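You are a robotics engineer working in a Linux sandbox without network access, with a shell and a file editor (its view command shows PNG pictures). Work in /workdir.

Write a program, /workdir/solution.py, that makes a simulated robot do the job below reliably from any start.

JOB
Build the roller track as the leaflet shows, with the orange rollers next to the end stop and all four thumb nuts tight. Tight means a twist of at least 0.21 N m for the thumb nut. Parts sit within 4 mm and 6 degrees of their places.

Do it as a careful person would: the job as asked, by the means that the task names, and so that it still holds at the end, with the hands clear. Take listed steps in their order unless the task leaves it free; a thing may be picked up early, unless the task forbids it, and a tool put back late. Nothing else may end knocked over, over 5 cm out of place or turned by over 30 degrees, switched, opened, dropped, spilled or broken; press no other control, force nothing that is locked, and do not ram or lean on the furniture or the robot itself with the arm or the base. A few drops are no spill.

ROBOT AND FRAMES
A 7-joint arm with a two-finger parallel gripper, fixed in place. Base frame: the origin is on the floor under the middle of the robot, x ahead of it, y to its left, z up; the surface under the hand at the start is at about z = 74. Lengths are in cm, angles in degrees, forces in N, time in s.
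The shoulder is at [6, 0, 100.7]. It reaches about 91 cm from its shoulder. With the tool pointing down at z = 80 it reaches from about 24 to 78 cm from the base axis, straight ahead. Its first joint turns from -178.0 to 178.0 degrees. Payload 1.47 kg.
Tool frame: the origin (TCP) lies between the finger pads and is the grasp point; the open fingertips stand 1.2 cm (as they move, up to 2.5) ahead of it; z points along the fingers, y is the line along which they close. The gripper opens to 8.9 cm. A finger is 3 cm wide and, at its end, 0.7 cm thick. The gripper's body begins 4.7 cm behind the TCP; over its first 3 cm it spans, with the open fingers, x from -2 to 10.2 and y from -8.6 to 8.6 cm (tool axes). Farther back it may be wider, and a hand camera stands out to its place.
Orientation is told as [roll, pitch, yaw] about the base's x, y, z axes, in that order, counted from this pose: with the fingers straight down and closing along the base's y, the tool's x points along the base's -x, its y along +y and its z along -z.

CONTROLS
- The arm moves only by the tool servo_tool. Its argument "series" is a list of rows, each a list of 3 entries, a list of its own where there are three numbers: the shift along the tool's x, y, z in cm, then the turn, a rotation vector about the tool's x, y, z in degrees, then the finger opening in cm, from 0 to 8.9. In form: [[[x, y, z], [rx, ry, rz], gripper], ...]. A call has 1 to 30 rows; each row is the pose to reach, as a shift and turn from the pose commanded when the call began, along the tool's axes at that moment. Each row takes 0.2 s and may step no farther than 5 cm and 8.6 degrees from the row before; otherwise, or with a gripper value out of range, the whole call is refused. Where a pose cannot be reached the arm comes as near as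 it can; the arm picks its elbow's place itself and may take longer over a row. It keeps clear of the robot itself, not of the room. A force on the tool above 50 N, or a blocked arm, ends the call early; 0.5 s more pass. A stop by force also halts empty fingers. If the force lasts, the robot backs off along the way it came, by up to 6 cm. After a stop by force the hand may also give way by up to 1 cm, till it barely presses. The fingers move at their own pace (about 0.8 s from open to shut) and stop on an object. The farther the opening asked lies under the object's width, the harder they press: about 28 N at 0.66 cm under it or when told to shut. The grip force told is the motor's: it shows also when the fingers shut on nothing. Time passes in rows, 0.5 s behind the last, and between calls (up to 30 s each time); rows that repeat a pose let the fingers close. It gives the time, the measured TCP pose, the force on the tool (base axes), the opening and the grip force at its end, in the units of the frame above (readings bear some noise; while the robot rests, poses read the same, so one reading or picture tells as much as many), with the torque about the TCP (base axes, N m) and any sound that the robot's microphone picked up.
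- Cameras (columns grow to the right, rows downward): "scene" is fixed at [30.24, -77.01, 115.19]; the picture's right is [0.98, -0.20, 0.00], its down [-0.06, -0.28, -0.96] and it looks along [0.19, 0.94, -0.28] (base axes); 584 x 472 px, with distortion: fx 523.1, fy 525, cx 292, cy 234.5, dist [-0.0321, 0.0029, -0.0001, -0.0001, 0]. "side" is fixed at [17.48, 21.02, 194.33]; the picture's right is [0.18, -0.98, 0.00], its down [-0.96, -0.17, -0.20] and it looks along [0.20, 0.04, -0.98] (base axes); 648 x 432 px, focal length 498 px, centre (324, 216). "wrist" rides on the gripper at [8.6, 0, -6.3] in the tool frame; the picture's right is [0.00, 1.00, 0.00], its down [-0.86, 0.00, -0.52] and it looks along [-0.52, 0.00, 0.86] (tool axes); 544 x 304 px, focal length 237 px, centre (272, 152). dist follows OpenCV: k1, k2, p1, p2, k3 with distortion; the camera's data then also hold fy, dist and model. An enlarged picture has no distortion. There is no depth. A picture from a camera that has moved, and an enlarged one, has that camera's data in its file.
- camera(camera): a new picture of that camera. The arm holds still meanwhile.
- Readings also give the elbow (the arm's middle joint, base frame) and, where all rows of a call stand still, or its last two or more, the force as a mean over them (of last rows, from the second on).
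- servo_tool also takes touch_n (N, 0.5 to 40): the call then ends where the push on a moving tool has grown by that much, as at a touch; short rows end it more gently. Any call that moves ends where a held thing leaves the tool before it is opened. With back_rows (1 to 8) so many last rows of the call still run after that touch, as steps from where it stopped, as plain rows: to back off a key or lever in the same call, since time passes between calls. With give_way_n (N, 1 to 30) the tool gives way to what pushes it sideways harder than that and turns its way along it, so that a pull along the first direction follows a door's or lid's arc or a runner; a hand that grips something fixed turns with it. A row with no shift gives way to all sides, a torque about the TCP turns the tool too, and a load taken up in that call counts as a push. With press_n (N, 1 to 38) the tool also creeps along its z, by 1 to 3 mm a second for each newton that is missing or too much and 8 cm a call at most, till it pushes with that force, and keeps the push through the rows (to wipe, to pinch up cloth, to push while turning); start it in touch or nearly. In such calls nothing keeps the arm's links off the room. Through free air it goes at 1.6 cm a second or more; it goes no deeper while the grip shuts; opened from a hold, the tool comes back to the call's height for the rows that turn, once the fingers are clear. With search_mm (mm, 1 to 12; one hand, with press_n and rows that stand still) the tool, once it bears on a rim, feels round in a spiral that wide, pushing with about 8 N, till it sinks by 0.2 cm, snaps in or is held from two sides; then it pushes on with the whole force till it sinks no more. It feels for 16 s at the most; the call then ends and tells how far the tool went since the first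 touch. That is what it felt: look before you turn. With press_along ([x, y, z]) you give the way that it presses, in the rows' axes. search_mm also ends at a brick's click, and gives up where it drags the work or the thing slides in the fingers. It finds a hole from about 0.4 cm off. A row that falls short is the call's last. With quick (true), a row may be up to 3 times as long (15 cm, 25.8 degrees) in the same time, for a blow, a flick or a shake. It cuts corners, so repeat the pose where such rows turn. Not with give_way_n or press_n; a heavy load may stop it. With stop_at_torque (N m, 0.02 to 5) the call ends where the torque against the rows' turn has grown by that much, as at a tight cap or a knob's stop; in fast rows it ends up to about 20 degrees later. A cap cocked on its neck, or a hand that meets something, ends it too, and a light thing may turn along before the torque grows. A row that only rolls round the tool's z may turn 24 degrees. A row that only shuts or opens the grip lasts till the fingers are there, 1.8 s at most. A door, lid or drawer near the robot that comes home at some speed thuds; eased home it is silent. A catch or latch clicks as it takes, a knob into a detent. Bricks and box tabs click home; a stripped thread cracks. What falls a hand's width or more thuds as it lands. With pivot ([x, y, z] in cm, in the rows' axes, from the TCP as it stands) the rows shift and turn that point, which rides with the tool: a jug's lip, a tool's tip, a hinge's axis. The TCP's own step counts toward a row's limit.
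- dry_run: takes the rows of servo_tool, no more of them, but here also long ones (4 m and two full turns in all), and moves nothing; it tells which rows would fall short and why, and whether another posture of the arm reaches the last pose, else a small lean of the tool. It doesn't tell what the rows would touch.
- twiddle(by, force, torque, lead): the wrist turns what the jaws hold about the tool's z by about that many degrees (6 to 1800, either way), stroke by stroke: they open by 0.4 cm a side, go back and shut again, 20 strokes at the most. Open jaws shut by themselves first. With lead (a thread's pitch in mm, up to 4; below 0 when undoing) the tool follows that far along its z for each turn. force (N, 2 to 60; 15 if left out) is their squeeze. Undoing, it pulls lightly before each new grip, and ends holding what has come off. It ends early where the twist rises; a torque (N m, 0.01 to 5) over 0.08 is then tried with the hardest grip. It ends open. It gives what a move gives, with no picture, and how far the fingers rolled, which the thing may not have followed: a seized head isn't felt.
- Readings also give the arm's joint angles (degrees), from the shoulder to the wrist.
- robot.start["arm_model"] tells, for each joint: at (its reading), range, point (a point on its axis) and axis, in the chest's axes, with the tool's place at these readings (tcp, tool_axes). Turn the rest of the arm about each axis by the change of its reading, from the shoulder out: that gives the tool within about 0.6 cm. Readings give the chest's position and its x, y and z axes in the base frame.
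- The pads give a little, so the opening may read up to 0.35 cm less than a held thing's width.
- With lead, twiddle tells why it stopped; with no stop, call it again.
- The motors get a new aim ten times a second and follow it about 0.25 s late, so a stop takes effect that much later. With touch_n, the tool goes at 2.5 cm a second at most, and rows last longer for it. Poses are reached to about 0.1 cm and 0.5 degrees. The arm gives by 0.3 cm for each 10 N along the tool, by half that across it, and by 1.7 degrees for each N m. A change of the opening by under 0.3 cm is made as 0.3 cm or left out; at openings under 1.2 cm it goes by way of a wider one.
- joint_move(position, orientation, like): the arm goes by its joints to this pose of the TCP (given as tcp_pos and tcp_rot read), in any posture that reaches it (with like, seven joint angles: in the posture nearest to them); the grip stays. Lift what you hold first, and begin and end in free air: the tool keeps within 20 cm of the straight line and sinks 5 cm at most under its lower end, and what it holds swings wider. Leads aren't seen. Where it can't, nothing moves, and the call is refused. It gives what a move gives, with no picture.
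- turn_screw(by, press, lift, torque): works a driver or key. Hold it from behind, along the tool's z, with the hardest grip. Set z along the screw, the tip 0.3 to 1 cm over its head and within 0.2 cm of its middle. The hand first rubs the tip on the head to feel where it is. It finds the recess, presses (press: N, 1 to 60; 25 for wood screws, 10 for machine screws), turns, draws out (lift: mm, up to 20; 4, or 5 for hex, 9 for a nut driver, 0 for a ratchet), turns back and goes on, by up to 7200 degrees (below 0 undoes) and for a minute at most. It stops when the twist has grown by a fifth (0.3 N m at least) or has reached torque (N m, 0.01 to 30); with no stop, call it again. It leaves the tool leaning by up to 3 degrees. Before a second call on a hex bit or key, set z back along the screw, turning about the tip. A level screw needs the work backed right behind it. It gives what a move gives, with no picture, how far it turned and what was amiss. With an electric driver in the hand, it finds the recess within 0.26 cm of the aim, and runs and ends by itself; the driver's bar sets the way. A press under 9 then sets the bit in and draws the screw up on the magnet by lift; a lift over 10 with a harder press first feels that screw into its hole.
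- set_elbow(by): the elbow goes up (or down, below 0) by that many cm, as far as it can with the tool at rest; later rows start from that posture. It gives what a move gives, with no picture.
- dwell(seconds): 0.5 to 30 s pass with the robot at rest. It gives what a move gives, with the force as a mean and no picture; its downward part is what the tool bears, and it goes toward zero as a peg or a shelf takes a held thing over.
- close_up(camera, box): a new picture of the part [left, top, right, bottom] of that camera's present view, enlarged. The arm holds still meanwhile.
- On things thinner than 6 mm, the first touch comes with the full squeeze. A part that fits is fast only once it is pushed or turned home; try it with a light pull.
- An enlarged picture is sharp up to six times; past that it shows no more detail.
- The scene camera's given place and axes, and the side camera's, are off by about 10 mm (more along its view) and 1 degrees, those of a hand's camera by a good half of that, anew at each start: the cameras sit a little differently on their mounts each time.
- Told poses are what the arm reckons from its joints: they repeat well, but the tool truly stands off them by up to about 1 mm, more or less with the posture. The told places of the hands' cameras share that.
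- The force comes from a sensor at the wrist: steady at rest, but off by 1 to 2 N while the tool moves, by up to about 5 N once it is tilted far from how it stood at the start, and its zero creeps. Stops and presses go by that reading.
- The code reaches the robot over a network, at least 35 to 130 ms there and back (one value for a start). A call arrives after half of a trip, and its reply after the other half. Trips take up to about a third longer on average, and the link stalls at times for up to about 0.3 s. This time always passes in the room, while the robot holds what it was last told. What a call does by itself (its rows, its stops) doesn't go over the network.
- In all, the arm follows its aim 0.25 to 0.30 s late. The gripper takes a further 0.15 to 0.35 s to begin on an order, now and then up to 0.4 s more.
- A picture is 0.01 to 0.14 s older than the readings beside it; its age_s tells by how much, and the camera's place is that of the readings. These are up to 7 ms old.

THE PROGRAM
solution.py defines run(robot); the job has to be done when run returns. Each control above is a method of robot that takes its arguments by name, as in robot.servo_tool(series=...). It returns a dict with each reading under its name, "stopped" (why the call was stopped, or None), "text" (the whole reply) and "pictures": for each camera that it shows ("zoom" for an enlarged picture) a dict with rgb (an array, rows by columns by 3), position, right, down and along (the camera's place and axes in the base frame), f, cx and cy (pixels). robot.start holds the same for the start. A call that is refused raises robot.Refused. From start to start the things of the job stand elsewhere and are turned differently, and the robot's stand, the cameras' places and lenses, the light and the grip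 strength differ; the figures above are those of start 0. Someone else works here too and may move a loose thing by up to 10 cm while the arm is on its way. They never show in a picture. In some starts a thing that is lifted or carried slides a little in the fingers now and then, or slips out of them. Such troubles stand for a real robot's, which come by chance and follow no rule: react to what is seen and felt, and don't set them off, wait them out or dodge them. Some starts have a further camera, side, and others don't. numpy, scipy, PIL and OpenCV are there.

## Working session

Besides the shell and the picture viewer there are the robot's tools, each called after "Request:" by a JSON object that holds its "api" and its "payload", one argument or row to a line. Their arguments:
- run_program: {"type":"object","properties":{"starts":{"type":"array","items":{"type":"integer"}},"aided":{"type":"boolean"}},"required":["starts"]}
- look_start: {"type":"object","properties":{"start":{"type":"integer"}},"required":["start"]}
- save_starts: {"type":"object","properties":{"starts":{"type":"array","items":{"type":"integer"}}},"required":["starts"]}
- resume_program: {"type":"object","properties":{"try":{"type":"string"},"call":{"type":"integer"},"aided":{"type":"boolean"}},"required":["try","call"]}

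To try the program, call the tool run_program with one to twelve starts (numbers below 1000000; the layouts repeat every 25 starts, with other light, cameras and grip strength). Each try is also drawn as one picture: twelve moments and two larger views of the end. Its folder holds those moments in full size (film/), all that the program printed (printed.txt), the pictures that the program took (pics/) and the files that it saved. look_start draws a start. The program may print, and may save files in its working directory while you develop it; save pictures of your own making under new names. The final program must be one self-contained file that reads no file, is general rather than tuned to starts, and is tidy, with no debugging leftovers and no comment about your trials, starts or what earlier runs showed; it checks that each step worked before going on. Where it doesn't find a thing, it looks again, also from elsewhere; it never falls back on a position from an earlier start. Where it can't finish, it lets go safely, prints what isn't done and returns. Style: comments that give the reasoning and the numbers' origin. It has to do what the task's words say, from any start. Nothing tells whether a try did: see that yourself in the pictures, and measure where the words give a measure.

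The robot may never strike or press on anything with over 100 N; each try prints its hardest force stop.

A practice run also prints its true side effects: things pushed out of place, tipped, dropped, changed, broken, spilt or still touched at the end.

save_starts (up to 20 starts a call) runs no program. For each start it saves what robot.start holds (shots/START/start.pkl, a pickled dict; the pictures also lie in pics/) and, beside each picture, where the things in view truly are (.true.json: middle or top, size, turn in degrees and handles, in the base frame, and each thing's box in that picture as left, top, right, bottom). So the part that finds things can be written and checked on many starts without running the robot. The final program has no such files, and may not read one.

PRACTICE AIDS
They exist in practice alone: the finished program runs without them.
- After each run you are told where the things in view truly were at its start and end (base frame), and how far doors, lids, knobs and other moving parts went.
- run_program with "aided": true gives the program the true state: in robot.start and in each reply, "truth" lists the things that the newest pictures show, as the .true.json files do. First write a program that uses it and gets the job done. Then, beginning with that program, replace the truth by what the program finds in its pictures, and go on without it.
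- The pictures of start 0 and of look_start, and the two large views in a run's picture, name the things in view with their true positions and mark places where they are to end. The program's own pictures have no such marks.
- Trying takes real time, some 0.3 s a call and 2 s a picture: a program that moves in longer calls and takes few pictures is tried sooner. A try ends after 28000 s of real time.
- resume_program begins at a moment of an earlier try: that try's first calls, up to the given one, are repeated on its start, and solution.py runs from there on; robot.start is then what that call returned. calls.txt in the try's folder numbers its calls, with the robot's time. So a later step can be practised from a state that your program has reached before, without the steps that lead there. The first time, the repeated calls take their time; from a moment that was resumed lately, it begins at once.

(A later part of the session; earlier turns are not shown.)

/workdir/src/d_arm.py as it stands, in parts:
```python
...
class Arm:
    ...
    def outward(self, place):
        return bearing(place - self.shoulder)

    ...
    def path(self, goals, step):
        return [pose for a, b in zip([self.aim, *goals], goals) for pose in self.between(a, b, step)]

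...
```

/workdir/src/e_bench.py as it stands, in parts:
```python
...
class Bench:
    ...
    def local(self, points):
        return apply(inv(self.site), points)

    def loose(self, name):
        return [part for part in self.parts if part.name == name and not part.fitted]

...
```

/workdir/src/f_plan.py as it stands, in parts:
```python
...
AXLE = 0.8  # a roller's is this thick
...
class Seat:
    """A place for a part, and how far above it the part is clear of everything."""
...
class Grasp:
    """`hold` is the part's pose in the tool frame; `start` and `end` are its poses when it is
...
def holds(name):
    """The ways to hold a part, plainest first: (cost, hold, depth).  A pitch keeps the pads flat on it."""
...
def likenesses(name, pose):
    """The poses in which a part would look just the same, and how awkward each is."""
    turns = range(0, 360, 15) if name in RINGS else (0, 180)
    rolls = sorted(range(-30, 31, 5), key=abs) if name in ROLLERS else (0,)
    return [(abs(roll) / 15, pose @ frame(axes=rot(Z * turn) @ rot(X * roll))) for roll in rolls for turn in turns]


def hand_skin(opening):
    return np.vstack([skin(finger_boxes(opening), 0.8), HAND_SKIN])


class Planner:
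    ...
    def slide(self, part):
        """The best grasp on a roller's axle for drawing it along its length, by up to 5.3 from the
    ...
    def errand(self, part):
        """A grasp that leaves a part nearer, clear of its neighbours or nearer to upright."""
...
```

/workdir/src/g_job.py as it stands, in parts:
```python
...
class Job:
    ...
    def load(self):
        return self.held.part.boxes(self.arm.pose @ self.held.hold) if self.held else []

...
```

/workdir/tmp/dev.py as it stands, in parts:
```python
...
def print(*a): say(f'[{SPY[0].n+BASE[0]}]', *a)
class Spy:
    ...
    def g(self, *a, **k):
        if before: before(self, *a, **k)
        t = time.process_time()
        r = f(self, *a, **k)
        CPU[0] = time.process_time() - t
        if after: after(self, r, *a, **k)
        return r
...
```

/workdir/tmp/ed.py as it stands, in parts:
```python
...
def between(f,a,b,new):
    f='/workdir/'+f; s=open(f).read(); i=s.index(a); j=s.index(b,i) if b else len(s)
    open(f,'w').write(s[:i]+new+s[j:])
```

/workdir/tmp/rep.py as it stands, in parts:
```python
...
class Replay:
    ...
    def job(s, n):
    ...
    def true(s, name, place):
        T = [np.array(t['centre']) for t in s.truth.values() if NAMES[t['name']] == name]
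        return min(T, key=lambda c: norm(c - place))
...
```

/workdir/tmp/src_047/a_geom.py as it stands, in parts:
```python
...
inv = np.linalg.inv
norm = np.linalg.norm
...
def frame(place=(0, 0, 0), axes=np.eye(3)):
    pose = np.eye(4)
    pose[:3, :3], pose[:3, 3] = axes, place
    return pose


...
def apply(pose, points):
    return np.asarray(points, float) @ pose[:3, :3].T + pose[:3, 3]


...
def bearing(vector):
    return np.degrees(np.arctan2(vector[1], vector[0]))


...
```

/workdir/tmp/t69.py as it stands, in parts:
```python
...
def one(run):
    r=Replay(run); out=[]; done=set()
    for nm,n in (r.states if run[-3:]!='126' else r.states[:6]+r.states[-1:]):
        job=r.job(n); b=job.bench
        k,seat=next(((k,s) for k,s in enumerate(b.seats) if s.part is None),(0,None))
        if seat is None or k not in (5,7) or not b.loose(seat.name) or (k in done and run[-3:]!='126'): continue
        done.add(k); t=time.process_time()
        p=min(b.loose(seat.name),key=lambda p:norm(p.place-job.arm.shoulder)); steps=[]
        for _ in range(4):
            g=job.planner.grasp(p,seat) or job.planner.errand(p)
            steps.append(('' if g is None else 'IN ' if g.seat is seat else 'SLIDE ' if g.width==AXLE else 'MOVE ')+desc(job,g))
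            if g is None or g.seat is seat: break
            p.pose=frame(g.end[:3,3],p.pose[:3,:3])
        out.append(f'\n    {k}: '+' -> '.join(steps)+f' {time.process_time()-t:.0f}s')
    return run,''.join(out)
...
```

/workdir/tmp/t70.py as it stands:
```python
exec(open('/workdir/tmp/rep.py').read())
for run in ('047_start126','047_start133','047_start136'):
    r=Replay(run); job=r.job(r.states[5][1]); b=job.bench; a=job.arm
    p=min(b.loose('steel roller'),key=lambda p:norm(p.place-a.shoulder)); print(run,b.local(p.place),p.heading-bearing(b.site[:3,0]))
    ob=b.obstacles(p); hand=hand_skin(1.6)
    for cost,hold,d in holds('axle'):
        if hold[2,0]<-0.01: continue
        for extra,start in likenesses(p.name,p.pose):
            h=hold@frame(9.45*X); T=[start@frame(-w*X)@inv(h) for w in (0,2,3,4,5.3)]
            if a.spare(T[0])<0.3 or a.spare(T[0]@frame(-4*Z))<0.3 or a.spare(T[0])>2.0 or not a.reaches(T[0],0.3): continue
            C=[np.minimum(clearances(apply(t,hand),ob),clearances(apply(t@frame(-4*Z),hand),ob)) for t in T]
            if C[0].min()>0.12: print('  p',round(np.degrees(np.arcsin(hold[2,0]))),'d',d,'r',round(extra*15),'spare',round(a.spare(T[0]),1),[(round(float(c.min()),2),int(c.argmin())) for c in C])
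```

```bash
cd /workdir && cat src/a_geom.py; cat tmp/rep.py; cat tmp/dev.py; cat tmp/x0.py; cat tmp/x5.py; cat tmp/ed.py
```

```text
"""Builds the roller track in the leaflet's order: rails, steel rollers, orange rollers,
end stop, sleeves, guide bars, thumb nuts.

Everything is measured with the wrist camera.  Its mount is first calibrated on the base
plate; then each part is found by colour, located by fitting its edges, measured again in
the fingers just before it goes in, and checked by touch and by sight once it is in.
Lengths are in cm, angles in degrees, forces in N, torques in N m.
"""
import itertools
from contextlib import suppress

import cv2
import numpy as np
from scipy.ndimage import gaussian_filter1d
from scipy.optimize import least_squares
from scipy.spatial.transform import Rotation

X, Y, Z = np.eye(3)
SQUARE_TURNS = np.round(Rotation.create_group('O').as_matrix())  # the 24 ways to lay a box square
inv = np.linalg.inv
norm = np.linalg.norm


class Trouble(Exception):
    """A step went wrong in a way that a fresh look and another go may mend."""


# ---------------------------------------------------------------- poses (4 x 4 matrices)

def rot(vector):
    return Rotation.from_rotvec(np.array(vector, float), degrees=True).as_matrix()


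def rotvec(matrix):
    return Rotation.from_matrix(matrix).as_rotvec(degrees=True)


def frame(place=(0, 0, 0), axes=np.eye(3)):
    pose = np.eye(4)
    pose[:3, :3], pose[:3, 3] = axes, place
    return pose


def shifted(pose, by):
    return frame(pose[:3, 3] + by, pose[:3, :3])


def turned(pose, vector, pivot):
    turn = rot(vector)
    return frame(pivot - turn @ pivot, turn) @ pose


def apply(pose, points):
    return np.asarray(points, float) @ pose[:3, :3].T + pose[:3, 3]


def unit(vectors):
    return vectors / np.maximum(norm(vectors, axis=-1, keepdims=True), 1e-9)


def wrap(angle):
    return (angle + 180) % 360 - 180


def bearing(vector):
    return np.degrees(np.arctan2(vector[1], vector[0]))


def angle_between(a, b):
    return np.degrees(np.arccos(np.clip(unit(a) @ unit(b), -1, 1)))


def gap(a, b):
    """Distance and angle between two poses."""
    return norm(a[:3, 3] - b[:3, 3]), norm(rotvec(a[:3, :3].T @ b[:3, :3]))


def tool_axes(heading, pitch=0.0, roll=0.0):
    """Fingers down and the camera's side towards `heading`; pitch swings the fingers
    towards that side, roll swings them to its left."""
    return rot(Z * heading) @ rot(X * roll) @ rot(-Y * pitch) @ np.diag([1.0, -1, -1])


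# ---------------------------------------------------------------- boxes: (pose, half sizes)

def box(x0, x1, y0, y1, z0, z1):
    low, high = np.array([x0, y0, z0], float), np.array([x1, y1, z1], float)
    return frame((low + high) / 2), abs(high - low) / 2


def placed(pose, boxes):
    return [(pose @ own, half) for own, half in boxes]


def skin(boxes, step=0.7):
    """Points all over the faces of the boxes."""
    points = []
    for pose, half in boxes:
        grid = np.meshgrid(*[np.linspace(-h, h, int(np.ceil(2 * h / step)) + 1) for h in half])
        grid = np.stack(grid, -1).reshape(-1, 3)
        points.append(apply(pose, grid[(abs(grid) > half - 1e-6).any(1)]))
    return np.vstack(points)


def clearances(points, boxes, enough=1.0):
    """The least distance from the points to each box (below 0 inside), up to `enough`."""
    result = np.full(len(boxes), enough)
    low, high = points.min(0) - enough, points.max(0) + enough
    for k, (pose, half) in enumerate(boxes):
        extent = abs(pose[:3, :3]) @ half
        if (pose[:3, 3] + extent > low).all() and (pose[:3, 3] - extent < high).all():
            near = points[points[:, 2] < pose[2, 3] + extent[2] + enough]
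            out = abs((near - pose[:3, 3]) @ pose[:3, :3]) - half
            result[k] = (norm(np.maximum(out, 0), axis=1) + np.minimum(out.max(1), 0)).min(initial=enough)
    return result


def hidden(points, eye, boxes):
    """Which of the points have one of the boxes between them and the eye."""
    result = np.zeros(len(points), bool)
    for pose, half in boxes:
        start = (eye - pose[:3, 3]) @ pose[:3, :3]
        way = (points - eye) @ pose[:3, :3] + 1e-12
        a, b = (-half - start) / way, (half - start) / way
        enter, leave = np.minimum(a, b).max(1), np.maximum(a, b).min(1)
        result |= (enter < leave) & (enter < 0.995) & (leave > 0)
    return result

exec(open('/workdir/tmp/lib.py').read())
import re
class Replay:
    def __init__(s, run):
        s.dir = '/workdir/runs/' + run; s.i = int(run.split('start')[1])
        calls = [l.split() for l in open(s.dir + '/calls.txt') if l[0].isdigit()]
        ups = [int(c[0]) for c in calls if c[3] == 'close_up']
        pics = sorted(glob.glob(s.dir + '/pics/*_zoom.png'), key=lambda f: int(os.path.basename(f).split('_')[0]))
        ups = ups[len(ups) - len(pics):]
        s.pics = dict(zip(ups, pics)); s.log = open(s.dir + '/log.txt').read().split('\n')
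        s.width = {int(m[1]): float(m[2]) for l in s.log if (m := re.match(r'  #(\d+) .* w([\d.]+) g', l))}
        s.states = [(s.log[k-1].split('[')[0][5:].strip(), int(l.split()[1])) for k, l in enumerate(s.log) if l.startswith('STATE')]
        s.truth = {}
        for f in glob.glob(f'/workdir/shots/{s.i % 25}/pics/*.true.json'):
            T = json.load(open(f)); T = T if isinstance(T, list) else T['things']
            for t in T:
                if t['name'] in NAMES: s.truth[tuple(t['centre'])] = t
    def job(s, n):
        d = pickle.load(open(f'{s.dir}/state_{n}.pkl', 'rb'))
        class R: start = d['start']; Refused = KeyError
        job = Job(R()); job.arm.__dict__.update(d['arm']); b = job.bench
        b.plate, b.level, b.grooves = d['plate'], d['level'], d['grooves']
        for p in d['parts']:
            b.parts.append(Part(p['name'], p['pose'])); b.parts[-1].__dict__.update(p)
        b.site = d.get('site', b.plate); b.leaflet = d.get('leaflet', b.site @ frame((0, 19, -0.8))); job.seats = b.seats = leaflet_steps(b.plate); s.arm = job.arm
        for seat in b.seats:
            for p in b.parts:
                if p.fitted and p.name == seat.name and norm(p.place - seat.pose[:3,3]) < 1.2: seat.part = p
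        return job
    def view(s, n):
        p = json.load(open(s.pics[n][:-3] + 'json')); p['rgb'] = cv2.imread(s.pics[n])[..., ::-1]
        return View(p, s.arm.mount, s.arm.tool_to_camera, s.width[max(k for k in s.width if k < n)])
    def after(s, n, count): return [s.view(k) for k in sorted(s.pics) if k > n][:count] if 0 else [s.view(k) for k in [k for k in sorted(s.pics) if k > n][:count]]
    def true(s, name, place):
        T = [np.array(t['centre']) for t in s.truth.values() if NAMES[t['name']] == name]
        return min(T, key=lambda c: norm(c - place))
def draw(view, shape, pose, scale=1.5):
    im = cv2.resize(view.rgb.astype(np.uint8), None, fx=scale, fy=scale)
    for p in view.edges(shape, pose, [])[1]: cv2.circle(im, tuple(((p + 0.5) * scale).astype(int)), 1, (0, 255, 0), -1)
    return im
def show(ims, cols=2, out='/workdir/tmp/g.png'):
    ims = list(ims); h, w = ims[0].shape[:2]; ims = [cv2.resize(i, (w, h)) for i in ims]
    ims += [np.zeros_like(ims[0])] * (-len(ims) % cols)
    cv2.imwrite(out, np.vstack([np.hstack(ims[k:k+cols]) for k in range(0, len(ims), cols)])[..., ::-1])
def inhand(r):
    """(name, hold, [calls]) for each grasp of a run"""
    out=[]; last=0
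    for l in r.log:
        if (m:=re.match(r'  #(\d+) ',l)): last=int(m[1])
        if (m:=re.match(r'PLAN (.*) at .* p(\S+) tip\[(.*?)\]',l)):
            name=m[1]; p=float(m[2]); tip=np.array(m[3].split(),float)
            h=min((w[1] for w in holds(name)), key=lambda h: abs(np.degrees(np.arcsin(inv(h)[2,0]))-p)+norm(apply(inv(h),[0,0,2.5])-tip))
            out.append((name,h,[]))
        if l.startswith('INSPECT') and out:
            n=last+1
            if n in r.pics and n not in out[-1][2]: out[-1][2].append(n)
    return [o for o in out if o[2]]

# ================= development harness
import pickle, time, os, traceback
np.set_printoptions(suppress=True, precision=2, linewidth=200)
NAMES={'slotted side rail':'rail','guide bar':'bar','steel roller':'steel roller','brake roller':'orange roller','spacer sleeve':'sleeve','end stop':'end stop','thumb nut':'nut'}
import builtins
LOG = open('log.txt', 'w')
def log(*a): builtins.print(*a, file=LOG, flush=True)
def say(*a): log('SAY', *a); builtins.print(*a)
def print(*a): say(f'[{SPY[0].n+BASE[0]}]', *a)
class Spy:
    def __init__(s, robot):
        s.r = robot; s.start = robot.start; s.Refused = robot.Refused; s.n = 0; s.truth = None; s.job = None; s.t = 0
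    def __getattr__(s, k):
        f = getattr(s.r, k)
        def call(**kw):
            r = f(**kw); s.n += 1
            if r.get('truth') is not None: s.truth = r['truth']
            if 'tcp_pos' in r:
                s.t = r['time_s']
                P = s.job.bench.plate if s.job else None
                p = np.array(r['tcp_pos']) if P is None else apply(inv(P), r['tcp_pos'])
                o = {a: b for a, b in kw.items() if a not in ('series','position','orientation','like','press_along')}
                extra = [l.split('; the commanded')[0] for l in r['text'].split('\n') if not l.startswith('joints allow') and l.split(':')[0] not in ('time_s','mean force','tcp_pos','tcp_rot','force','moment','gripper_width','grip_force','joint angles','elbow','chest position','chest axes')]
                log(f"  #{s.n+BASE[0]} t{s.t:.0f} {k[:5]} {len(kw.get('series', []))} {o or ''} p{p} F{r['force']} M{r['moment']} w{r['gripper_width']} g{r['grip_force']} J{np.round(r['joint angles']).astype(int).tolist()}", '|'.join(extra)[:260])
                if 'heard' in r['text']: say(f'[{s.n+BASE[0]}]', [l for l in extra if 'heard' in l])
            return r
        return call
def pv(pose): return f'{pose[:3,3]} {rotvec(pose[:3,:3])}'
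def overlay(tag, shape, pose, view):
    im = view.rgb.astype(np.uint8).copy()
    im = cv2.resize(im, None, fx=1.5, fy=1.5)
    for p in view.edges(shape, pose, [])[1]: cv2.circle(im, tuple(((p + 0.5) * 1.5).astype(int)), 1, (0, 255, 0), -1)
    cv2.imwrite(f'ov_{SPY[0].n+BASE[0]:04d}_{tag}.jpg', im[..., ::-1])
def wrapm(cls, name, after=None, before=None):
    f = getattr(cls, name)
    def g(self, *a, **k):
        if before: before(self, *a, **k)
        t = time.process_time()
        r = f(self, *a, **k)
        CPU[0] = time.process_time() - t
        if after: after(self, r, *a, **k)
        return r
    setattr(cls, name, g)
SPY = [None]; LAST = [None]; CPU = [0]; BASE = [0]
wrapm(Arm, 'close_up', lambda s, r, *a: LAST.__setitem__(0, r))
def true_of(name, place):
    T = [t for t in (SPY[0].truth or []) if NAMES.get(t['name']) == name]
    if not T: return ''
    t = min(T, key=lambda t: norm(np.array(t['centre']) - place))
    return f"TRUE{np.array(t['centre']) - place} yaw{t['yaw']} tilt{t['tilt']}" if norm(np.array(t['centre']) - place) < 3 or name != 'nut' else ''
def _insp(s, r):
    g = s.held; d = inv(g.hold) @ r[0] @ g.bias
    log('INSPECT', g.part.name, pv(d), f'q{r[1]:.2f}', true_of(g.part.name, (LAST[0].tool @ g.hold)[:3,3]))
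    overlay('hand', SHAPES[g.part.name], LAST[0].tool @ r[0], LAST[0])
wrapm(Job, 'sight_in_hand', _insp)
def _meas(s, r, part, views, rise=0, **k):
    if len(views) == 1:
        log('MEASURE', part.name, 'fitted' if part.fitted else 'loose', pv(inv(part.pose) @ r[0]), f'q{r[1]:.2f}', true_of(part.name, part.place))
        overlay('seat' if part.fitted else 'hover', part.shape, r[0], views[0])
wrapm(Bench, 'measure', _meas)
wrapm(Bench, 'recognise', lambda s, r, v: log('RECOGNISE', len(s.parts), f'cpu{CPU[0]:.1f}'))
wrapm(Job, 'lower', lambda s, r, seat, lowest: log('LOWER', f'h{s.height():.2f}', (inv(s.held.end) @ s.arm.pose @ s.held.hold)[:2,3]))
def _plan(s, g, part, *a, **k):
    if g is None: log('PLAN', part.name, 'NONE', f'cpu{CPU[0]:.1f}'); return
    t = inv(g.hold); a = s.arm
    log(f"PLAN {part.name} at {s.bench.local(part.place)} p{np.degrees(np.arcsin(t[2,0])):.0f} tip{apply(t,[0,0,2.5])} r{np.degrees(np.arcsin(np.clip(g.start[2,1],-1,1))):.0f}/{np.degrees(np.arcsin(np.clip(g.end[2,1],-1,1))):.0f} sw{a.swing(g.start@t):.0f}/{a.swing(g.end@t):.0f} o{g.opening} cpu{CPU[0]:.1f}")
wrapm(Planner, 'grasp', _plan)
wrapm(Planner, 'errand', lambda s, g, part: log('ERRAND', part.name, g and (g.start[2,2].round(1), g.end[2,2].round(1), s.bench.local(g.start[:3,3]), s.bench.local(g.end[:3,3])), f'cpu{CPU[0]:.1f}'))
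wrapm(Planner, 'stroke', lambda s, r, seat: log('STROKE', 4*(len(r)-1), f'p{np.degrees(np.arcsin(r[0][2,0])):.0f} sw{s.arm.swing(r[0]):.0f} cpu{CPU[0]:.1f}'))
def _complete(s, seat):
    log('====', seat.name, s.bench.local(seat.pose[:3,3])); save(s)
wrapm(Job, 'complete', None, _complete)
def save(job):
    r = job.arm.robot
    st = {k: v for k, v in r.start.items() if k != 'truth'}
    b = job.bench
    d = dict(leaflet=b.leaflet, site=b.site, start=st, arm={k: v for k, v in job.arm.__dict__.items() if k != 'robot'}, plate=b.plate, level=b.level, grooves=b.grooves,
             parts=[{k: v for k, v in p.__dict__.items() if k != 'shape'} for p in b.parts])
    pickle.dump(d, open(f'state_{r.n + BASE[0]}.pkl', 'wb')); log('STATE', r.n + BASE[0])
def load(robot, path):
    d = pickle.load(open(path, 'rb')); BASE[0] = int(path.split('_')[-1][:-4])
    spy = Spy(robot); spy.start = d['start']; job = Job(spy); spy.job = job; SPY[0] = spy
    job.arm.__dict__.update(d['arm']); b = job.bench; b.plate, b.level = d['plate'], d['level']
    b.grooves = d['grooves'] if 'grooves' in d else [shifted(t[0], Z*1.75) for t in d['tray']]
    for p in d['parts']:
        b.parts.append(Part(p['name'], p['pose'])); b.parts[-1].__dict__.update(p)
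    b.site = d.get('site', b.plate); b.leaflet = d.get('leaflet', b.site @ frame((0, 19, -0.8))); job.seats = b.seats = leaflet_steps(b.plate)
    for seat in job.seats:
        for p in b.parts:
            if p.fitted and p.name == seat.name and norm(p.place - seat.pose[:3,3]) < 1.2: seat.part = p
    return job
def guarded(f):
    try: f()
    except Exception as e: say('FAILED', repr(e)); log(traceback.format_exc())
def fresh(robot):
    spy = Spy(robot); job = Job(spy); spy.job = job; SPY[0] = spy
    return job
wrapm(Job, 'hook', lambda s, r, seat, tilt: (log('HOOK', tilt, f'h{s.height():.2f}'),))
def _fallen0(s, name, place, views): pickle.dump((name, place, [v.__dict__ for v in views], [p.__dict__ for p in s.parts], s.plate, s.site, s.leaflet, s.grooves, s.level, SPY[0].truth), open(f'fallen_{SPY[0].n+BASE[0]}.pkl', 'wb'))
def _fallen(s, r, name, place, views):
    p = s.parts[-1]
    if p.askew:
        say('FALLEN', name, pv(inv(s.site) @ p.pose), true_of(name, p.place), f'cpu{CPU[0]:.0f}')
        for k, v in enumerate(views): overlay(f'fallen{k}', p.shape, p.pose, v)
    else: say('FALLEN none', f'cpu{CPU[0]:.0f}', [(s.local(t['centre']), t['yaw'], t['tilt']) for t in SPY[0].truth or [] if NAMES.get(t['name']) == name and all(norm(np.array(t['centre']) - p.place) > 0.7 for p in s.parts)])
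wrapm(Bench, 'recognise_fallen', _fallen, _fallen0)
def _tight(s, r, seat, least): log('TIGHT', s.bench.local(seat.pose[:3,3]), round(seat.twist, 2))
wrapm(Job, 'pull_tight', _tight)

_refine = refine
LASTFIT = [None]
def refine(shape, pose, views, leeway, *a, **k):
    r = _refine(shape, pose, views, leeway, *a, **k); LASTFIT[0] = shape, r, views
    return r
def _track(s, r, views, screens=(), anywhere=False):
    shape, (pose, q), _ = LASTFIT[0]; P = s.plate
    log('TRACK', 'wide' * anywhere, pv(inv(P) @ pose), f'q{q:.2f} max{min(r[1], 99):.2f} cpu{CPU[0]:.1f}')
    if r[1] > 0.25: overlay('track', shape, pose, views[0])
wrapm(Bench, 'see_track', _track)
wrapm(Bench, 'move_track', lambda s, r, pose: log('MOVED'))
wrapm(Bench, 'locate_leaflet', lambda s, r, v: log('LEAFLET', pv(inv(s.site) @ s.leaflet), LASTFIT[0][1][1]))
_check = Job.check
def check(s, seat):
    part = seat.part
    try: return _check(s, seat)
    finally:
        shape, (pose, q), views = LASTFIT[0]
        log('MEASURE', part.name, 'fitted', pv(inv(part.pose) @ pose), f'q{q:.2f}', len(views), true_of(part.name, part.place))
        overlay('seat', shape, pose, views[0])
Job.check = check
def run(robot):
    guarded(fresh(robot).run)
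def run(robot):
    job = load(robot, '/workdir/runs/040_start80/state_139.pkl')
    arm, bench = job.arm, job.bench
    def go():
        job.survey()
        job.persist(job.complete, bench.seats[1]); say('IN')
    guarded(go); job.park()
def sub(f,*pairs):
    f='/workdir/'+f; s=open(f).read()
    for a,b in pairs:
        assert a in s,(f,a)
        s=s.replace(a,b)
    open(f,'w').write(s)
def between(f,a,b,new):
    f='/workdir/'+f; s=open(f).read(); i=s.index(a); j=s.index(b,i) if b else len(s)
    open(f,'w').write(s[:i]+new+s[j:])
```

```bash
cd /workdir && time python3 tmp/t70.py
```

```text
047_start126 [37.94 13.11  1.35] 180.3268648411246
  p 0 d 1.2 r 30 spare 0.9 [(0.34, 0), (0.34, 0), (0.34, 0), (-0.09, 1), (-1.36, 1)]
  p 5 d 1.2 r 25 spare 0.3 [(0.41, 0), (0.41, 0), (0.41, 0), (-0.11, 1), (-1.29, 1)]
  p 5 d 1.2 r 30 spare 1.7 [(0.34, 0), (0.34, 0), (0.34, 0), (-0.07, 1), (-1.26, 1)]
  p 10 d 1.2 r 25 spare 1.0 [(0.41, 0), (0.41, 0), (0.41, 0), (-0.2, 1), (-1.3, 1)]
  p 15 d 1.2 r 25 spare 1.6 [(0.41, 0), (0.41, 0), (0.41, 0), (-0.22, 1), (-1.31, 1)]
  p 20 d 1.2 r 20 spare 0.6 [(0.49, 0), (0.34, 1), (-0.18, 1), (-0.46, 1), (-1.36, 1)]
  p 25 d 1.2 r 20 spare 1.0 [(0.37, 1), (-0.0, 1), (-0.27, 4), (-0.5, 1), (-1.37, 1)]
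  p 30 d 1.2 r 20 spare 1.2 [(0.14, 1), (-0.44, 1), (-0.32, 1), (-0.56, 1), (-1.39, 1)]
047_start133 [39.77 16.28  1.35] 168.97806690821437
  p 0 d 1.2 r 25 spare 1.3 [(0.41, 0), (0.41, 0), (0.03, 1), (-0.66, 1), (-1.66, 1)]
  p 5 d 1.2 r 25 spare 1.6 [(0.41, 0), (0.39, 1), (-0.47, 1), (-0.67, 1), (-1.64, 1)]
  p 10 d 1.2 r 25 spare 1.9 [(0.41, 0), (-0.11, 1), (-0.71, 1), (-0.87, 1), (-1.74, 1)]
  p 15 d 1.2 r 20 spare 0.3 [(0.49, 0), (-0.57, 1), (-1.34, 1), (-1.78, 1), (-2.09, 1)]
  p 20 d 1.2 r 20 spare 0.3 [(0.29, 1), (-1.09, 1), (-1.82, 1), (-2.07, 1), (-2.29, 1)]
  p 20 d 1.2 r 25 spare 2.0 [(0.41, 0), (-0.94, 1), (-1.29, 1), (-1.45, 1), (-2.24, 1)]
047_start136 [39.66 12.46  1.35] 161.88009993545444
  p 0 d 1.2 r 25 spare 0.9 [(0.41, 0), (0.41, 0), (0.41, 0), (0.41, 0), (0.41, 0)]
  p 5 d 1.2 r 25 spare 1.5 [(0.41, 0), (0.41, 0), (0.41, 0), (0.41, 0), (0.41, 0)]
  p 10 d 1.2 r 25 spare 1.9 [(0.41, 0), (0.41, 0), (0.41, 0), (0.41, 0), (0.41, 0)]
  p 15 d 1.2 r 20 spare 0.6 [(0.49, 0), (0.49, 0), (0.49, 0), (0.49, 0), (-0.13, 1)]
  p 20 d 1.2 r 20 spare 0.8 [(0.49, 0), (0.49, 0), (0.49, 0), (0.39, 1), (-0.58, 1)]
  p 25 d 1.2 r 20 spare 0.8 [(0.49, 0), (0.49, 0), (0.49, 0), (-0.19, 1), (-1.0, 1)]
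  p 30 d 1.2 r 20 spare 0.8 [(0.49, 0), (0.15, 1), (-0.16, 1), (-0.66, 1), (-1.46, 1)]
  p 35 d 1.2 r 20 spare 0.6 [(0.27, 1), (-0.53, 1), (-0.84, 1), (-1.15, 1), (-1.89, 1)]
real	0m4.037s
user	0m2.350s
sys	0m0.104s
```

```bash
cd /workdir && ls shots/1/pics shots/8/pics && python3 -c "
import cv2,glob,numpy as np
ims=[cv2.resize(cv2.imread(f'shots/{i}/pics/000_scene.png'),None,fx=1.5,fy=1.5) for i in (1,8)]
cv2.imwrite('tmp/g.png',np.hstack(ims))
"; grep -n "PLAN steel\|ERRAND" runs/047_start126/log.txt runs/047_start133/log.txt runs/047_start136/log.txt | cut -c1-200
```

```text
shots/1/pics:
000_scene.json
000_scene.png
000_scene.true.json
000_side.json
000_side.png
000_side.true.json
000_wrist.json
000_wrist.png
000_wrist.true.json

shots/8/pics:
000_scene.json
000_scene.png
000_scene.true.json
000_side.json
000_side.png
000_side.true.json
000_wrist.json
000_wrist.png
000_wrist.true.json
runs/047_start126/log.txt:87:PLAN steel roller at [ 38.17 -13.94   1.35] p-0 tip[ 0.    0.   -0.87] r0/0 sw-49/-7 o3.9000000000000004 cpu0.0
runs/047_start126/log.txt:109:PLAN steel roller at [38.05 -3.1   1.35] p5 tip[ 0.06  0.   -0.73] r0/0 sw-55/-3 o3.9000000000000004 cpu0.2
runs/047_start126/log.txt:130:PLAN steel roller at [37.99  2.29  1.35] p15 tip[ 0.12  0.   -0.45] r5/0 sw-59/2 o3.9000000000000004 cpu2.7
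runs/047_start126/log.txt:150:PLAN steel roller NONE cpu9.1
runs/047_start126/log.txt:151:PLAN steel roller at [37.87 13.13  1.35] p30 tip[-6.11  0.    0.18] r20/0 sw-76/-54 o3.9000000000000004 cpu6.5
runs/047_start126/log.txt:152:ERRAND steel roller (np.float64(0.9), np.float64(1.0), array([37.87, 13.13,  1.35]), array([ 38.2 , -13.97,   1.35])) cpu6.6
runs/047_start126/log.txt:193:PLAN steel roller NONE cpu15.3
runs/047_start126/log.txt:194:PLAN steel roller NONE cpu18.9
runs/047_start126/log.txt:195:PLAN steel roller NONE cpu8.4
runs/047_start126/log.txt:196:PLAN steel roller NONE cpu1.9
runs/047_start126/log.txt:197:ERRAND steel roller None cpu29.2
runs/047_start126/log.txt:207:PLAN steel roller NONE cpu15.0
runs/047_start126/log.txt:208:PLAN steel roller NONE cpu20.8
runs/047_start126/log.txt:209:PLAN steel roller NONE cpu10.4
runs/047_start126/log.txt:210:PLAN steel roller NONE cpu1.8
runs/047_start126/log.txt:211:ERRAND steel roller None cpu33.1
runs/047_start126/log.txt:221:PLAN steel roller NONE cpu15.0
runs/047_start126/log.txt:222:PLAN steel roller NONE cpu18.7
runs/047_start126/log.txt:223:PLAN steel roller NONE cpu8.1
runs/047_start126/log.txt:224:PLAN steel roller NONE cpu1.7
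runs/047_start126/log.txt:225:ERRAND steel roller None cpu28.4
runs/047_start126/log.txt:235:PLAN steel roller NONE cpu14.3
runs/047_start126/log.txt:236:PLAN steel roller NONE cpu17.7
runs/047_start126/log.txt:237:PLAN steel roller NONE cpu7.8
runs/047_start126/log.txt:238:PLAN steel roller NONE cpu1.6
runs/047_start126/log.txt:239:ERRAND steel roller None cpu27.1
runs/047_start126/log.txt:249:PLAN steel roller NONE cpu15.0
runs/047_start126/log.txt:250:PLAN steel roller NONE cpu17.5
runs/047_start126/log.txt:251:PLAN steel roller NONE cpu7.9
runs/047_start126/log.txt:252:PLAN steel roller NONE cpu1.6
runs/047_start126/log.txt:253:ERRAND steel roller None cpu27.0
runs/047_start133/log.txt:82:PLAN steel roller at [ 34.72 -10.35   1.35] p-0 tip[ 0.    0.   -0.87] r0/0 sw-66/-12 o3.9000000000000004 cpu0.0
runs/047_start133/log.txt:103:PLAN steel roller at [36.75  0.33  1.35] p-0 tip[ 0.    0.   -0.87] r0/0 sw-69/-8 o3.9000000000000004 cpu0.1
runs/047_start133/log.txt:124:PLAN steel roller at [37.74  5.61  1.35] p-0 tip[ 0.    0.   -0.87] r5/0 sw-71/-3 o3.9000000000000004 cpu0.3
runs/047_start133/log.txt:145:PLAN steel roller NONE cpu11.3
runs/047_start133/log.txt:146:PLAN steel roller at [39.72 16.24  1.35] p15 tip[-6.  0. -0.] r25/0 sw-84/-72 o3.3000000000000003 cpu8.3
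runs/047_start133/log.txt:147:ERRAND steel roller (np.float64(0.9), np.float64(1.0), array([39.72, 16.24,  1.35]), array([ 34.73, -10.37,   1.35])) cpu8.3
runs/047_start133/log.txt:162:PLAN steel roller at [ 34.84 -10.31   1.35] p-0 tip[ 0.    0.   -0.87] r0/0 sw-66/1 o3.9000000000000004 cpu0.1
runs/047_start136/log.txt:89:PLAN steel roller at [ 31.33 -13.25   1.35] p-0 tip[ 0.    0.   -0.87] r0/0 sw-59/3 o3.9000000000000004 cpu0.0
runs/047_start136/log.txt:112:PLAN steel roller at [34.67 -2.97  1.35] p-0 tip[ 0.    0.   -0.87] r0/0 sw-64/8 o3.9000000000000004 cpu0.1
runs/047_start136/log.txt:134:PLAN steel roller at [36.32  2.15  1.35] p5 tip[ 0.06  0.   -0.73] r5/0 sw-66/13 o3.9000000000000004 cpu0.8
runs/047_start136/log.txt:156:PLAN steel roller NONE cpu9.4
runs/047_start136/log.txt:157:PLAN steel roller at [39.62 12.38  1.35] p20 tip[-5.97  0.   -0.07] r20/0 sw-80/-65 o3.3000000000000003 cpu6.5
runs/047_start136/log.txt:158:ERRAND steel roller (np.float64(0.9), np.float64(1.0), array([39.62, 12.38,  1.35]), array([ 31.36, -13.31,   1.35])) cpu6.5
runs/047_start136/log.txt:173:PLAN steel roller at [ 31.37 -13.29   1.35] p-0 tip[ 0.    0.   -0.87] r0/0 sw-59/17 o3.9000000000000004 cpu0.1
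```

View /workdir/tmp/g.png

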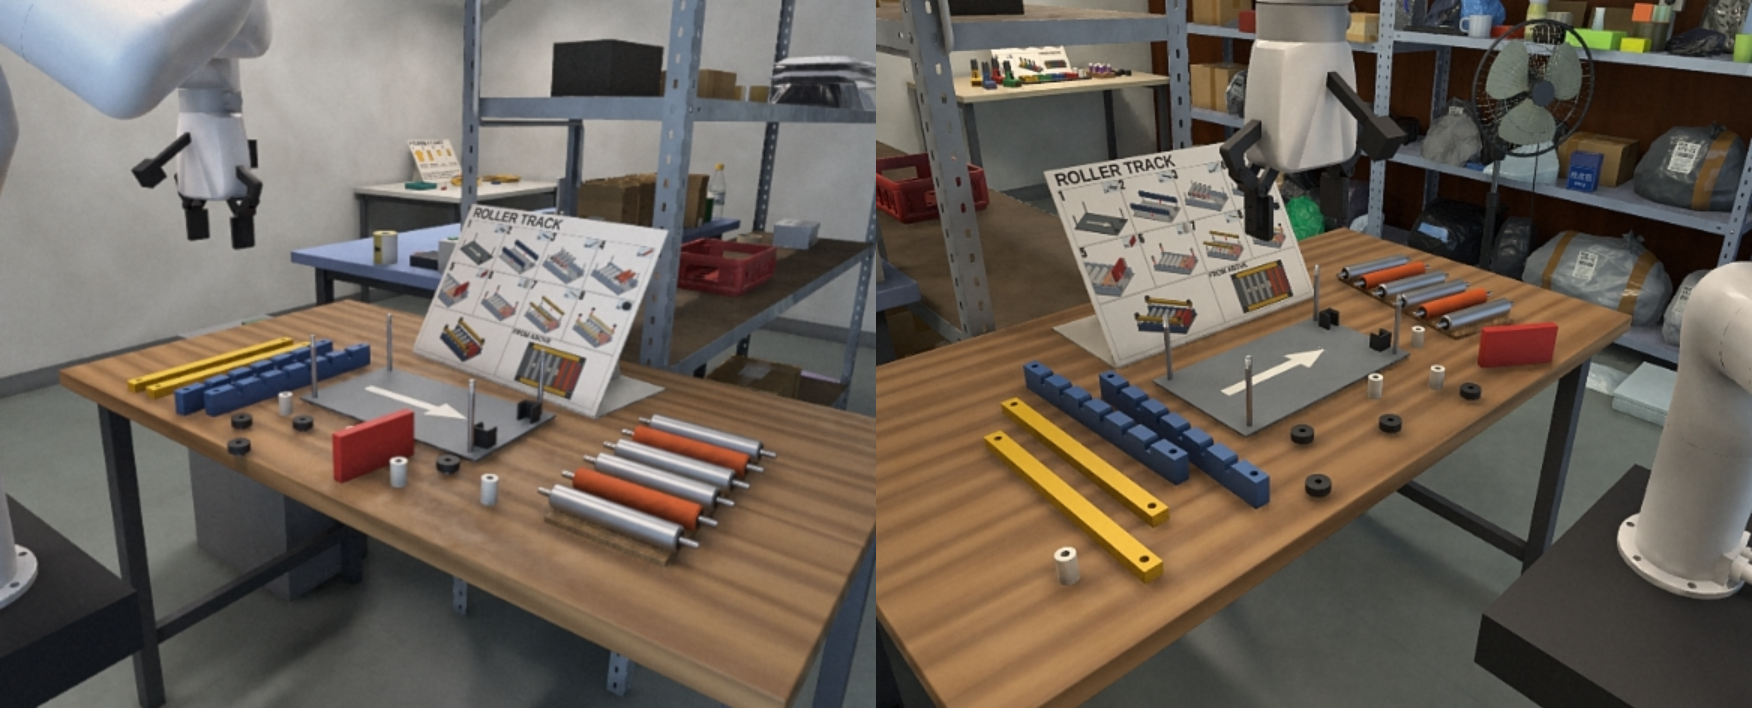

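```bash
cd /workdir && cat > tmp/e74.py <<'EOF'
exec(open('/workdir/tmp/ed.py').read())
between('src/f_plan.py', '    def slide(self, part):', '    def errand(', '''    def slide(self, part):
        """The best grasp on a roller's axle for drawing it along its length, by up to 5.3 from the
        tray's middle (any further and it would tip); or None.  The pads stay 0.2 from its body."""
        obstacles, hand, best, limit = self.bench.obstacles(part), hand_skin(2 * AXLE), None, 16.0
        for (cost, hold, _), (extra, start) in itertools.product(holds('axle'), likenesses(part.name, part.pose)):
            if hold[2, 0] < -0.01:  # the hand has to lean away from the body
                continue
            groove = min((apply(inv(start), groove[:3, 3]) for groove in self.bench.grooves), key=norm, default=-X)
            farthest = 5.3 - np.clip(groove[0], 0, 5.3) * (norm(groove) < 7)
            hold, cost, strain = hold @ frame(9.45 * X), cost + extra, 0
            for way in np.arange(0, farthest + 0.01, 0.53):
                if cost + strain < limit:
                    end = start @ frame(-way * X)
                    strain = max(strain, self.strain([end @ inv(hold) @ frame(-back * Z) for back in (0, 4)], hand, obstacles))
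                    if way > 1 and cost + strain + 1.5 * (5.3 - way) < limit:
                        limit = cost + strain + 1.5 * (5.3 - way)
                        best = Grasp(part, Seat(part.name, end, 0), hold, start, end, AXLE, 2 * AXLE)
        return best

''')
EOF
python3 tmp/e74.py && cat tmp/lib.py && sed -i "s/+desc(job,g))/+desc(job,g)+('' if g is None else f' {gap(g.start,g.end)[0]:.1f}'))/" tmp/t69.py && time python3 tmp/t69.py
```

```text
import pickle,sys,time,glob,json,os
sys.path.insert(0,'/workdir/tmp'); from show import grid
for f in sorted(glob.glob('/workdir/src/[a-y]_*.py')): exec(open(f).read())
np.set_printoptions(suppress=True,precision=2,linewidth=170)
def unpack(d):
    v=View.__new__(View); v.__dict__.update(d); v.rgb=v.rgb.astype(np.float32); return v
NAMES={'slotted side rail':'rail','guide bar':'bar','steel roller':'steel roller','brake roller':'orange roller','spacer sleeve':'sleeve','end stop':'end stop','thumb nut':'nut'}
class Fake:
    def __init__(s,i): s.start=pickle.load(open(f'/workdir/shots/{i}/start.pkl','rb'))
def survey(i):
    f=sorted(glob.glob(f'/workdir/runs/*_start{i}/survey.pkl'))[-1]
    s=pickle.load(open(f,'rb')); s['views']=[unpack(d) for d in s['views']]; return s
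047_start125 
    5: IN p15 tip[ 0.1  0.  -0.5] r0 sw-34 31.4 1s
    7: IN p5 tip[ 0.1  0.  -0.7] r0 sw-30 23.4 0s
047_start126 
    5: SLIDE p5 tip[-9.4  0.  -1.1] r25 sw-69 3.7 -> IN p15 tip[-3.9  0.  -0.2] r25 sw-72 34.5 47s
    5: SLIDE p-0 tip[-9.4  0.  -1.6] r0 sw-60 5.3 -> IN p15 tip[-3.9  0.  -0.2] r-20 sw-56 32.9 98s
047_start127 
    5: MOVE p10 tip[-5.9  0.  -0.3] r20 sw-68 27.1 -> IN p-0 tip[ 0.   0.  -0.9] r0 sw-48 38.6 20s
    7: IN p20 tip[ 0.   0.  -0.1] r10 sw-63 25.9 9s
047_start128 
    5: IN p20 tip[-0.   0.   0.1] r20 sw-69 34.8 12s
    7: IN p15 tip[ 0.1  0.  -0.2] r10 sw-63 25.3 6s
047_start129 
    5: IN p40 tip[-0.3  0.   0.4] r15 sw-59 34.1 11s
    7: IN p25 tip[-0.1  0.   0.3] r10 sw-49 25.0 9s
047_start130 
    5: IN p15 tip[-2.  0. -0.] r20 sw-75 33.2 12s
    7: IN p15 tip[ 0.1  0.  -0.2] r10 sw-69 22.0 6s
047_start132 
    5: IN p10 tip[ 0.1  0.  -0.6] r0 sw-38 32.1 1s
    7: IN p5 tip[ 0.1  0.  -0.7] r0 sw-34 23.8 0s
047_start133 
    5: SLIDE p-0 tip[-9.4  0.  -1.2] r25 sw-80 2.7 -> IN p10 tip[-4.   0.  -0.1] r25 sw-82 38.7 53s
    7: IN p5 tip[ 0.   0.  -0.3] r15 sw-73 29.4 9s
047_start134 
    5: IN p20 tip[ 0.   0.  -0.1] r10 sw-60 32.2 9s
    7: IN p15 tip[ 0.1  0.  -0.5] r0 sw-54 22.2 1s
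047_start135 
    5: IN p-0 tip[ 0.   0.  -0.9] r0 sw-58 31.6 0s
    7: IN p-0 tip[ 0.   0.  -0.9] r0 sw-56 22.6 0s
047_start136 
    5: SLIDE p-0 tip[-9.4  0.  -1.2] r25 sw-75 5.3 -> IN p-0 tip[-4.   0.  -0.9] r25 sw-75 35.3 49s
    7: IN p10 tip[ 0.   0.  -0.1] r15 sw-70 27.6 11s
038_start56 
    5: IN p15 tip[-1.9  0.  -0.5] r5 sw-45 30.7 4s
    7: IN p15 tip[ 0.1  0.  -0.5] r0 sw-40 22.6 1s
real	4m29.463s
user	6m11.510s
sys	0m0.572s
```

```bash
cd /workdir && grep -h LEAFLET runs/047_*/log.txt | cut -c1-120; python3 - <<'EOF'
import json,glob
T=json.load(open('/workdir/shots/1/pics/000_scene.true.json'))
T=T if isinstance(T,list) else T['things']
for t in T: print({k:t[k] for k in t if k in('name','centre','size','yaw')})
EOF
```

```text
LEAFLET [-6.79 19.05 -0.8 ] [ 0.    0.   -6.84] 0.806282722513089
LEAFLET [ 0.5  17.02 -0.8 ] [ 0.    0.   -8.85] 0.7927461139896373
LEAFLET [ 0.46 17.   -0.8 ] [ 0.    0.   -8.79] 0.7979274611398963
LEAFLET [ 2.98 19.01 -0.8 ] [ 0.    0.   -7.57] 0.7210526315789474
LEAFLET [ 3.2  19.03 -0.8 ] [ 0.    0.   -7.65] 0.8617021276595744
LEAFLET [-3.86 20.92 -0.8 ] [ 0.    0.   -1.34] 0.8157894736842105
LEAFLET [-3.85 20.92 -0.8 ] [ 0.    0.   -1.32] 0.798941798941799
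LEAFLET [-3.85 20.92 -0.8 ] [ 0.    0.   -1.36] 0.8210526315789474
LEAFLET [-3.81 20.93 -0.8 ] [ 0.    0.   -1.32] 0.7905759162303665
LEAFLET [-3.87 20.93 -0.8 ] [ 0.    0.   -1.33] 0.8095238095238095
LEAFLET [-3.84 20.92 -0.8 ] [ 0.    0.   -1.33] 0.8263157894736842
LEAFLET [-2.87 19.28 -0.8 ] [ 0.    0.   -3.97] 0.7894736842105263
LEAFLET [-2.69 19.3  -0.8 ] [ 0.    0.   -3.97] 0.8440860215053764
LEAFLET [ 2.44 20.82 -0.8 ] [0.   0.   2.13] 0.8941798941798942
LEAFLET [-9.32 16.51 -0.8 ] [ 0.   0.  -9.2] 0.703125
LEAFLET [-9.37 16.54 -0.8 ] [ 0.    0.   -9.33] 0.7810945273631841
LEAFLET [-9.28 16.57 -0.8 ] [ 0.    0.   -9.19] 0.7979274611398963
LEAFLET [-9.32 16.54 -0.8 ] [ 0.    0.   -9.24] 0.8645833333333334
LEAFLET [-9.34 16.54 -0.8 ] [ 0.   0.  -9.2] 0.7313432835820896
LEAFLET [-9.31 16.53 -0.8 ] [ 0.    0.   -9.19] 0.8333333333333334
LEAFLET [-8.99 17.36 -0.8 ] [ 0.    0.   -5.72] 0.7564766839378239
LEAFLET [-9.07 17.37 -0.8 ] [ 0.   0.  -5.7] 0.7298578199052133
LEAFLET [ 2.76 17.21 -0.8 ] [ 0.    0.   -0.37] 0.7905759162303665
LEAFLET [ 3.76 18.79 -0.8 ] [ 0.    0.   -3.61] 0.7916666666666666
LEAFLET [ 3.74 18.82 -0.8 ] [ 0.   0.  -3.6] 0.7905759162303665
LEAFLET [ 6.03 19.03 -0.8 ] [ 0.    0.   -0.54] 0.7894736842105263
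LEAFLET [ 0.17 15.92 -0.8 ] [0.   0.   2.91] 0.7305699481865285
{'name': 'slotted side rail', 'centre': [62.5, 18.5, 75.8], 'size': [33.0, 2.0, 3.6], 'yaw': 0.0}
{'name': 'guide bar', 'centre': [60.8, 31.6, 74.8], 'size': [33.0, 2.2, 1.6], 'yaw': 0.0}
{'name': 'slotted side rail', 'centre': [59.9, 23.7, 75.8], 'size': [33.0, 2.0, 3.6], 'yaw': 6.0}
{'name': 'guide bar', 'centre': [60.3, 36.6, 74.8], 'size': [33.0, 2.2, 1.6], 'yaw': 1.0}
{'name': 'steel roller', 'centre': [54.6, -42.2, 76.2], 'size': [2.7, 2.7, 18.6], 'yaw': 0.0}
{'name': 'steel roller', 'centre': [65.4, -42.1, 76.2], 'size': [2.7, 2.7, 18.6], 'yaw': 0.0}
{'name': 'steel roller', 'centre': [70.8, -42.0, 76.2], 'size': [2.7, 2.7, 18.6], 'yaw': 0.0}
{'name': 'steel roller', 'centre': [81.6, -41.9, 76.2], 'size': [2.7, 2.7, 18.6], 'yaw': 0.0}
{'name': 'brake roller', 'centre': [60.0, -42.1, 76.2], 'size': [2.7, 2.7, 18.6], 'yaw': 0.0}
{'name': 'brake roller', 'centre': [76.2, -42.0, 76.2], 'size': [2.7, 2.7, 18.6], 'yaw': 0.0}
{'name': 'spacer sleeve', 'centre': [51.7, -5.8, 75.5], 'size': [2.0, 2.0, 3.0], 'yaw': -60.0}
{'name': 'spacer sleeve', 'centre': [54.1, 10.8, 75.5], 'size': [2.0, 2.0, 3.0], 'yaw': 81.0}
{'name': 'spacer sleeve', 'centre': [48.5, -16.9, 75.5], 'size': [2.0, 2.0, 3.0], 'yaw': -112.0}
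{'name': 'spacer sleeve', 'centre': [52.0, -27.8, 75.5], 'size': [2.0, 2.0, 3.0], 'yaw': -49.0}
{'name': 'end stop', 'centre': [49.8, -11.7, 77.1], 'size': [1.6, 12.0, 6.2], 'yaw': -97.0}
{'name': 'thumb nut', 'centre': [46.5, 11.3, 74.8], 'size': [3.0, 3.0, 1.6], 'yaw': -57.0}
```

```bash
cd /workdir && cat > tmp/t71.py <<'EOF'
exec(open('/workdir/tmp/rep.py').read())
for run in [os.path.basename(d) for d in sorted(glob.glob('/workdir/runs/047_*')) if d[-3:]!='131']+['038_start56']:
    r=Replay(run); job=r.job(r.states[1][1]); b=job.bench; a=job.arm
    p=max(b.loose('steel roller'),key=lambda p:norm(p.place-a.shoulder))
    print(run, 'dist %.1f'%norm((p.place-a.shoulder)[:2]), 'local',b.local(p.place)[:2], 'head %.0f'%((p.heading-bearing(b.site[:3,0])+90)%180-90), 'rel %.0f'%((p.heading-a.outward(p.place))%180), 'shoulder',b.local(a.shoulder), 'plate %.1f'%norm((b.site[:3,3]-a.shoulder)[:2]), 'leaf',b.local(b.leaflet[:3,3])[:2])
EOF
python3 tmp/t71.py
```

```text
047_start125 dist 75.7 local [32.46  8.53] head 22 rel 146 shoulder [ -9.81 -54.31  25.89] plate 55.2 leaf [-6.79 19.05]
047_start126 dist 86.5 local [37.94 13.11] head 0 rel 119 shoulder [ -3.93 -62.58  25.87] plate 62.7 leaf [ 0.5  17.02]
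047_start127 dist 84.5 local [37.53  7.88] head -4 rel 119 shoulder [ -9.02 -62.58  25.9 ] plate 63.2 leaf [ 2.98 19.01]
047_start128 dist 83.0 local [35.5  10.23] head 8 rel 118 shoulder [  6.14 -67.43  25.85] plate 67.7 leaf [-3.86 20.92]
047_start129 dist 85.7 local [35.53  7.59] head 8 rel 133 shoulder [-13.99 -62.41  25.92] plate 64.0 leaf [-2.87 19.28]
047_start130 dist 83.0 local [32.12 14.63] head -8 rel 112 shoulder [ -8.97 -57.49  25.91] plate 58.2 leaf [ 2.44 20.82]
047_start132 dist 75.3 local [33.53  7.34] head 18 rel 143 shoulder [ -9.68 -54.28  25.85] plate 55.1 leaf [-8.99 17.36]
047_start133 dist 83.4 local [39.77 16.28] head -11 rel 107 shoulder [  0.99 -57.53  25.92] plate 57.5 leaf [ 2.76 17.21]
047_start134 dist 80.0 local [32.66 10.74] head 3 rel 124 shoulder [ -8.98 -57.54  25.86] plate 58.2 leaf [ 3.76 18.79]
047_start135 dist 64.0 local [33.4   5.32] head 6 rel 122 shoulder [  6.04 -52.49  25.92] plate 52.8 leaf [ 6.03 19.03]
047_start136 dist 84.3 local [39.66 12.46] head -18 rel 111 shoulder [-14.05 -52.52  25.83] plate 54.4 leaf [ 0.17 15.92]
038_start56 dist 78.9 local [31.14 10.5 ] head 25 rel 137 shoulder [  1.01 -62.47  25.84] plate 62.5 leaf [-9.65 16.64]
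```

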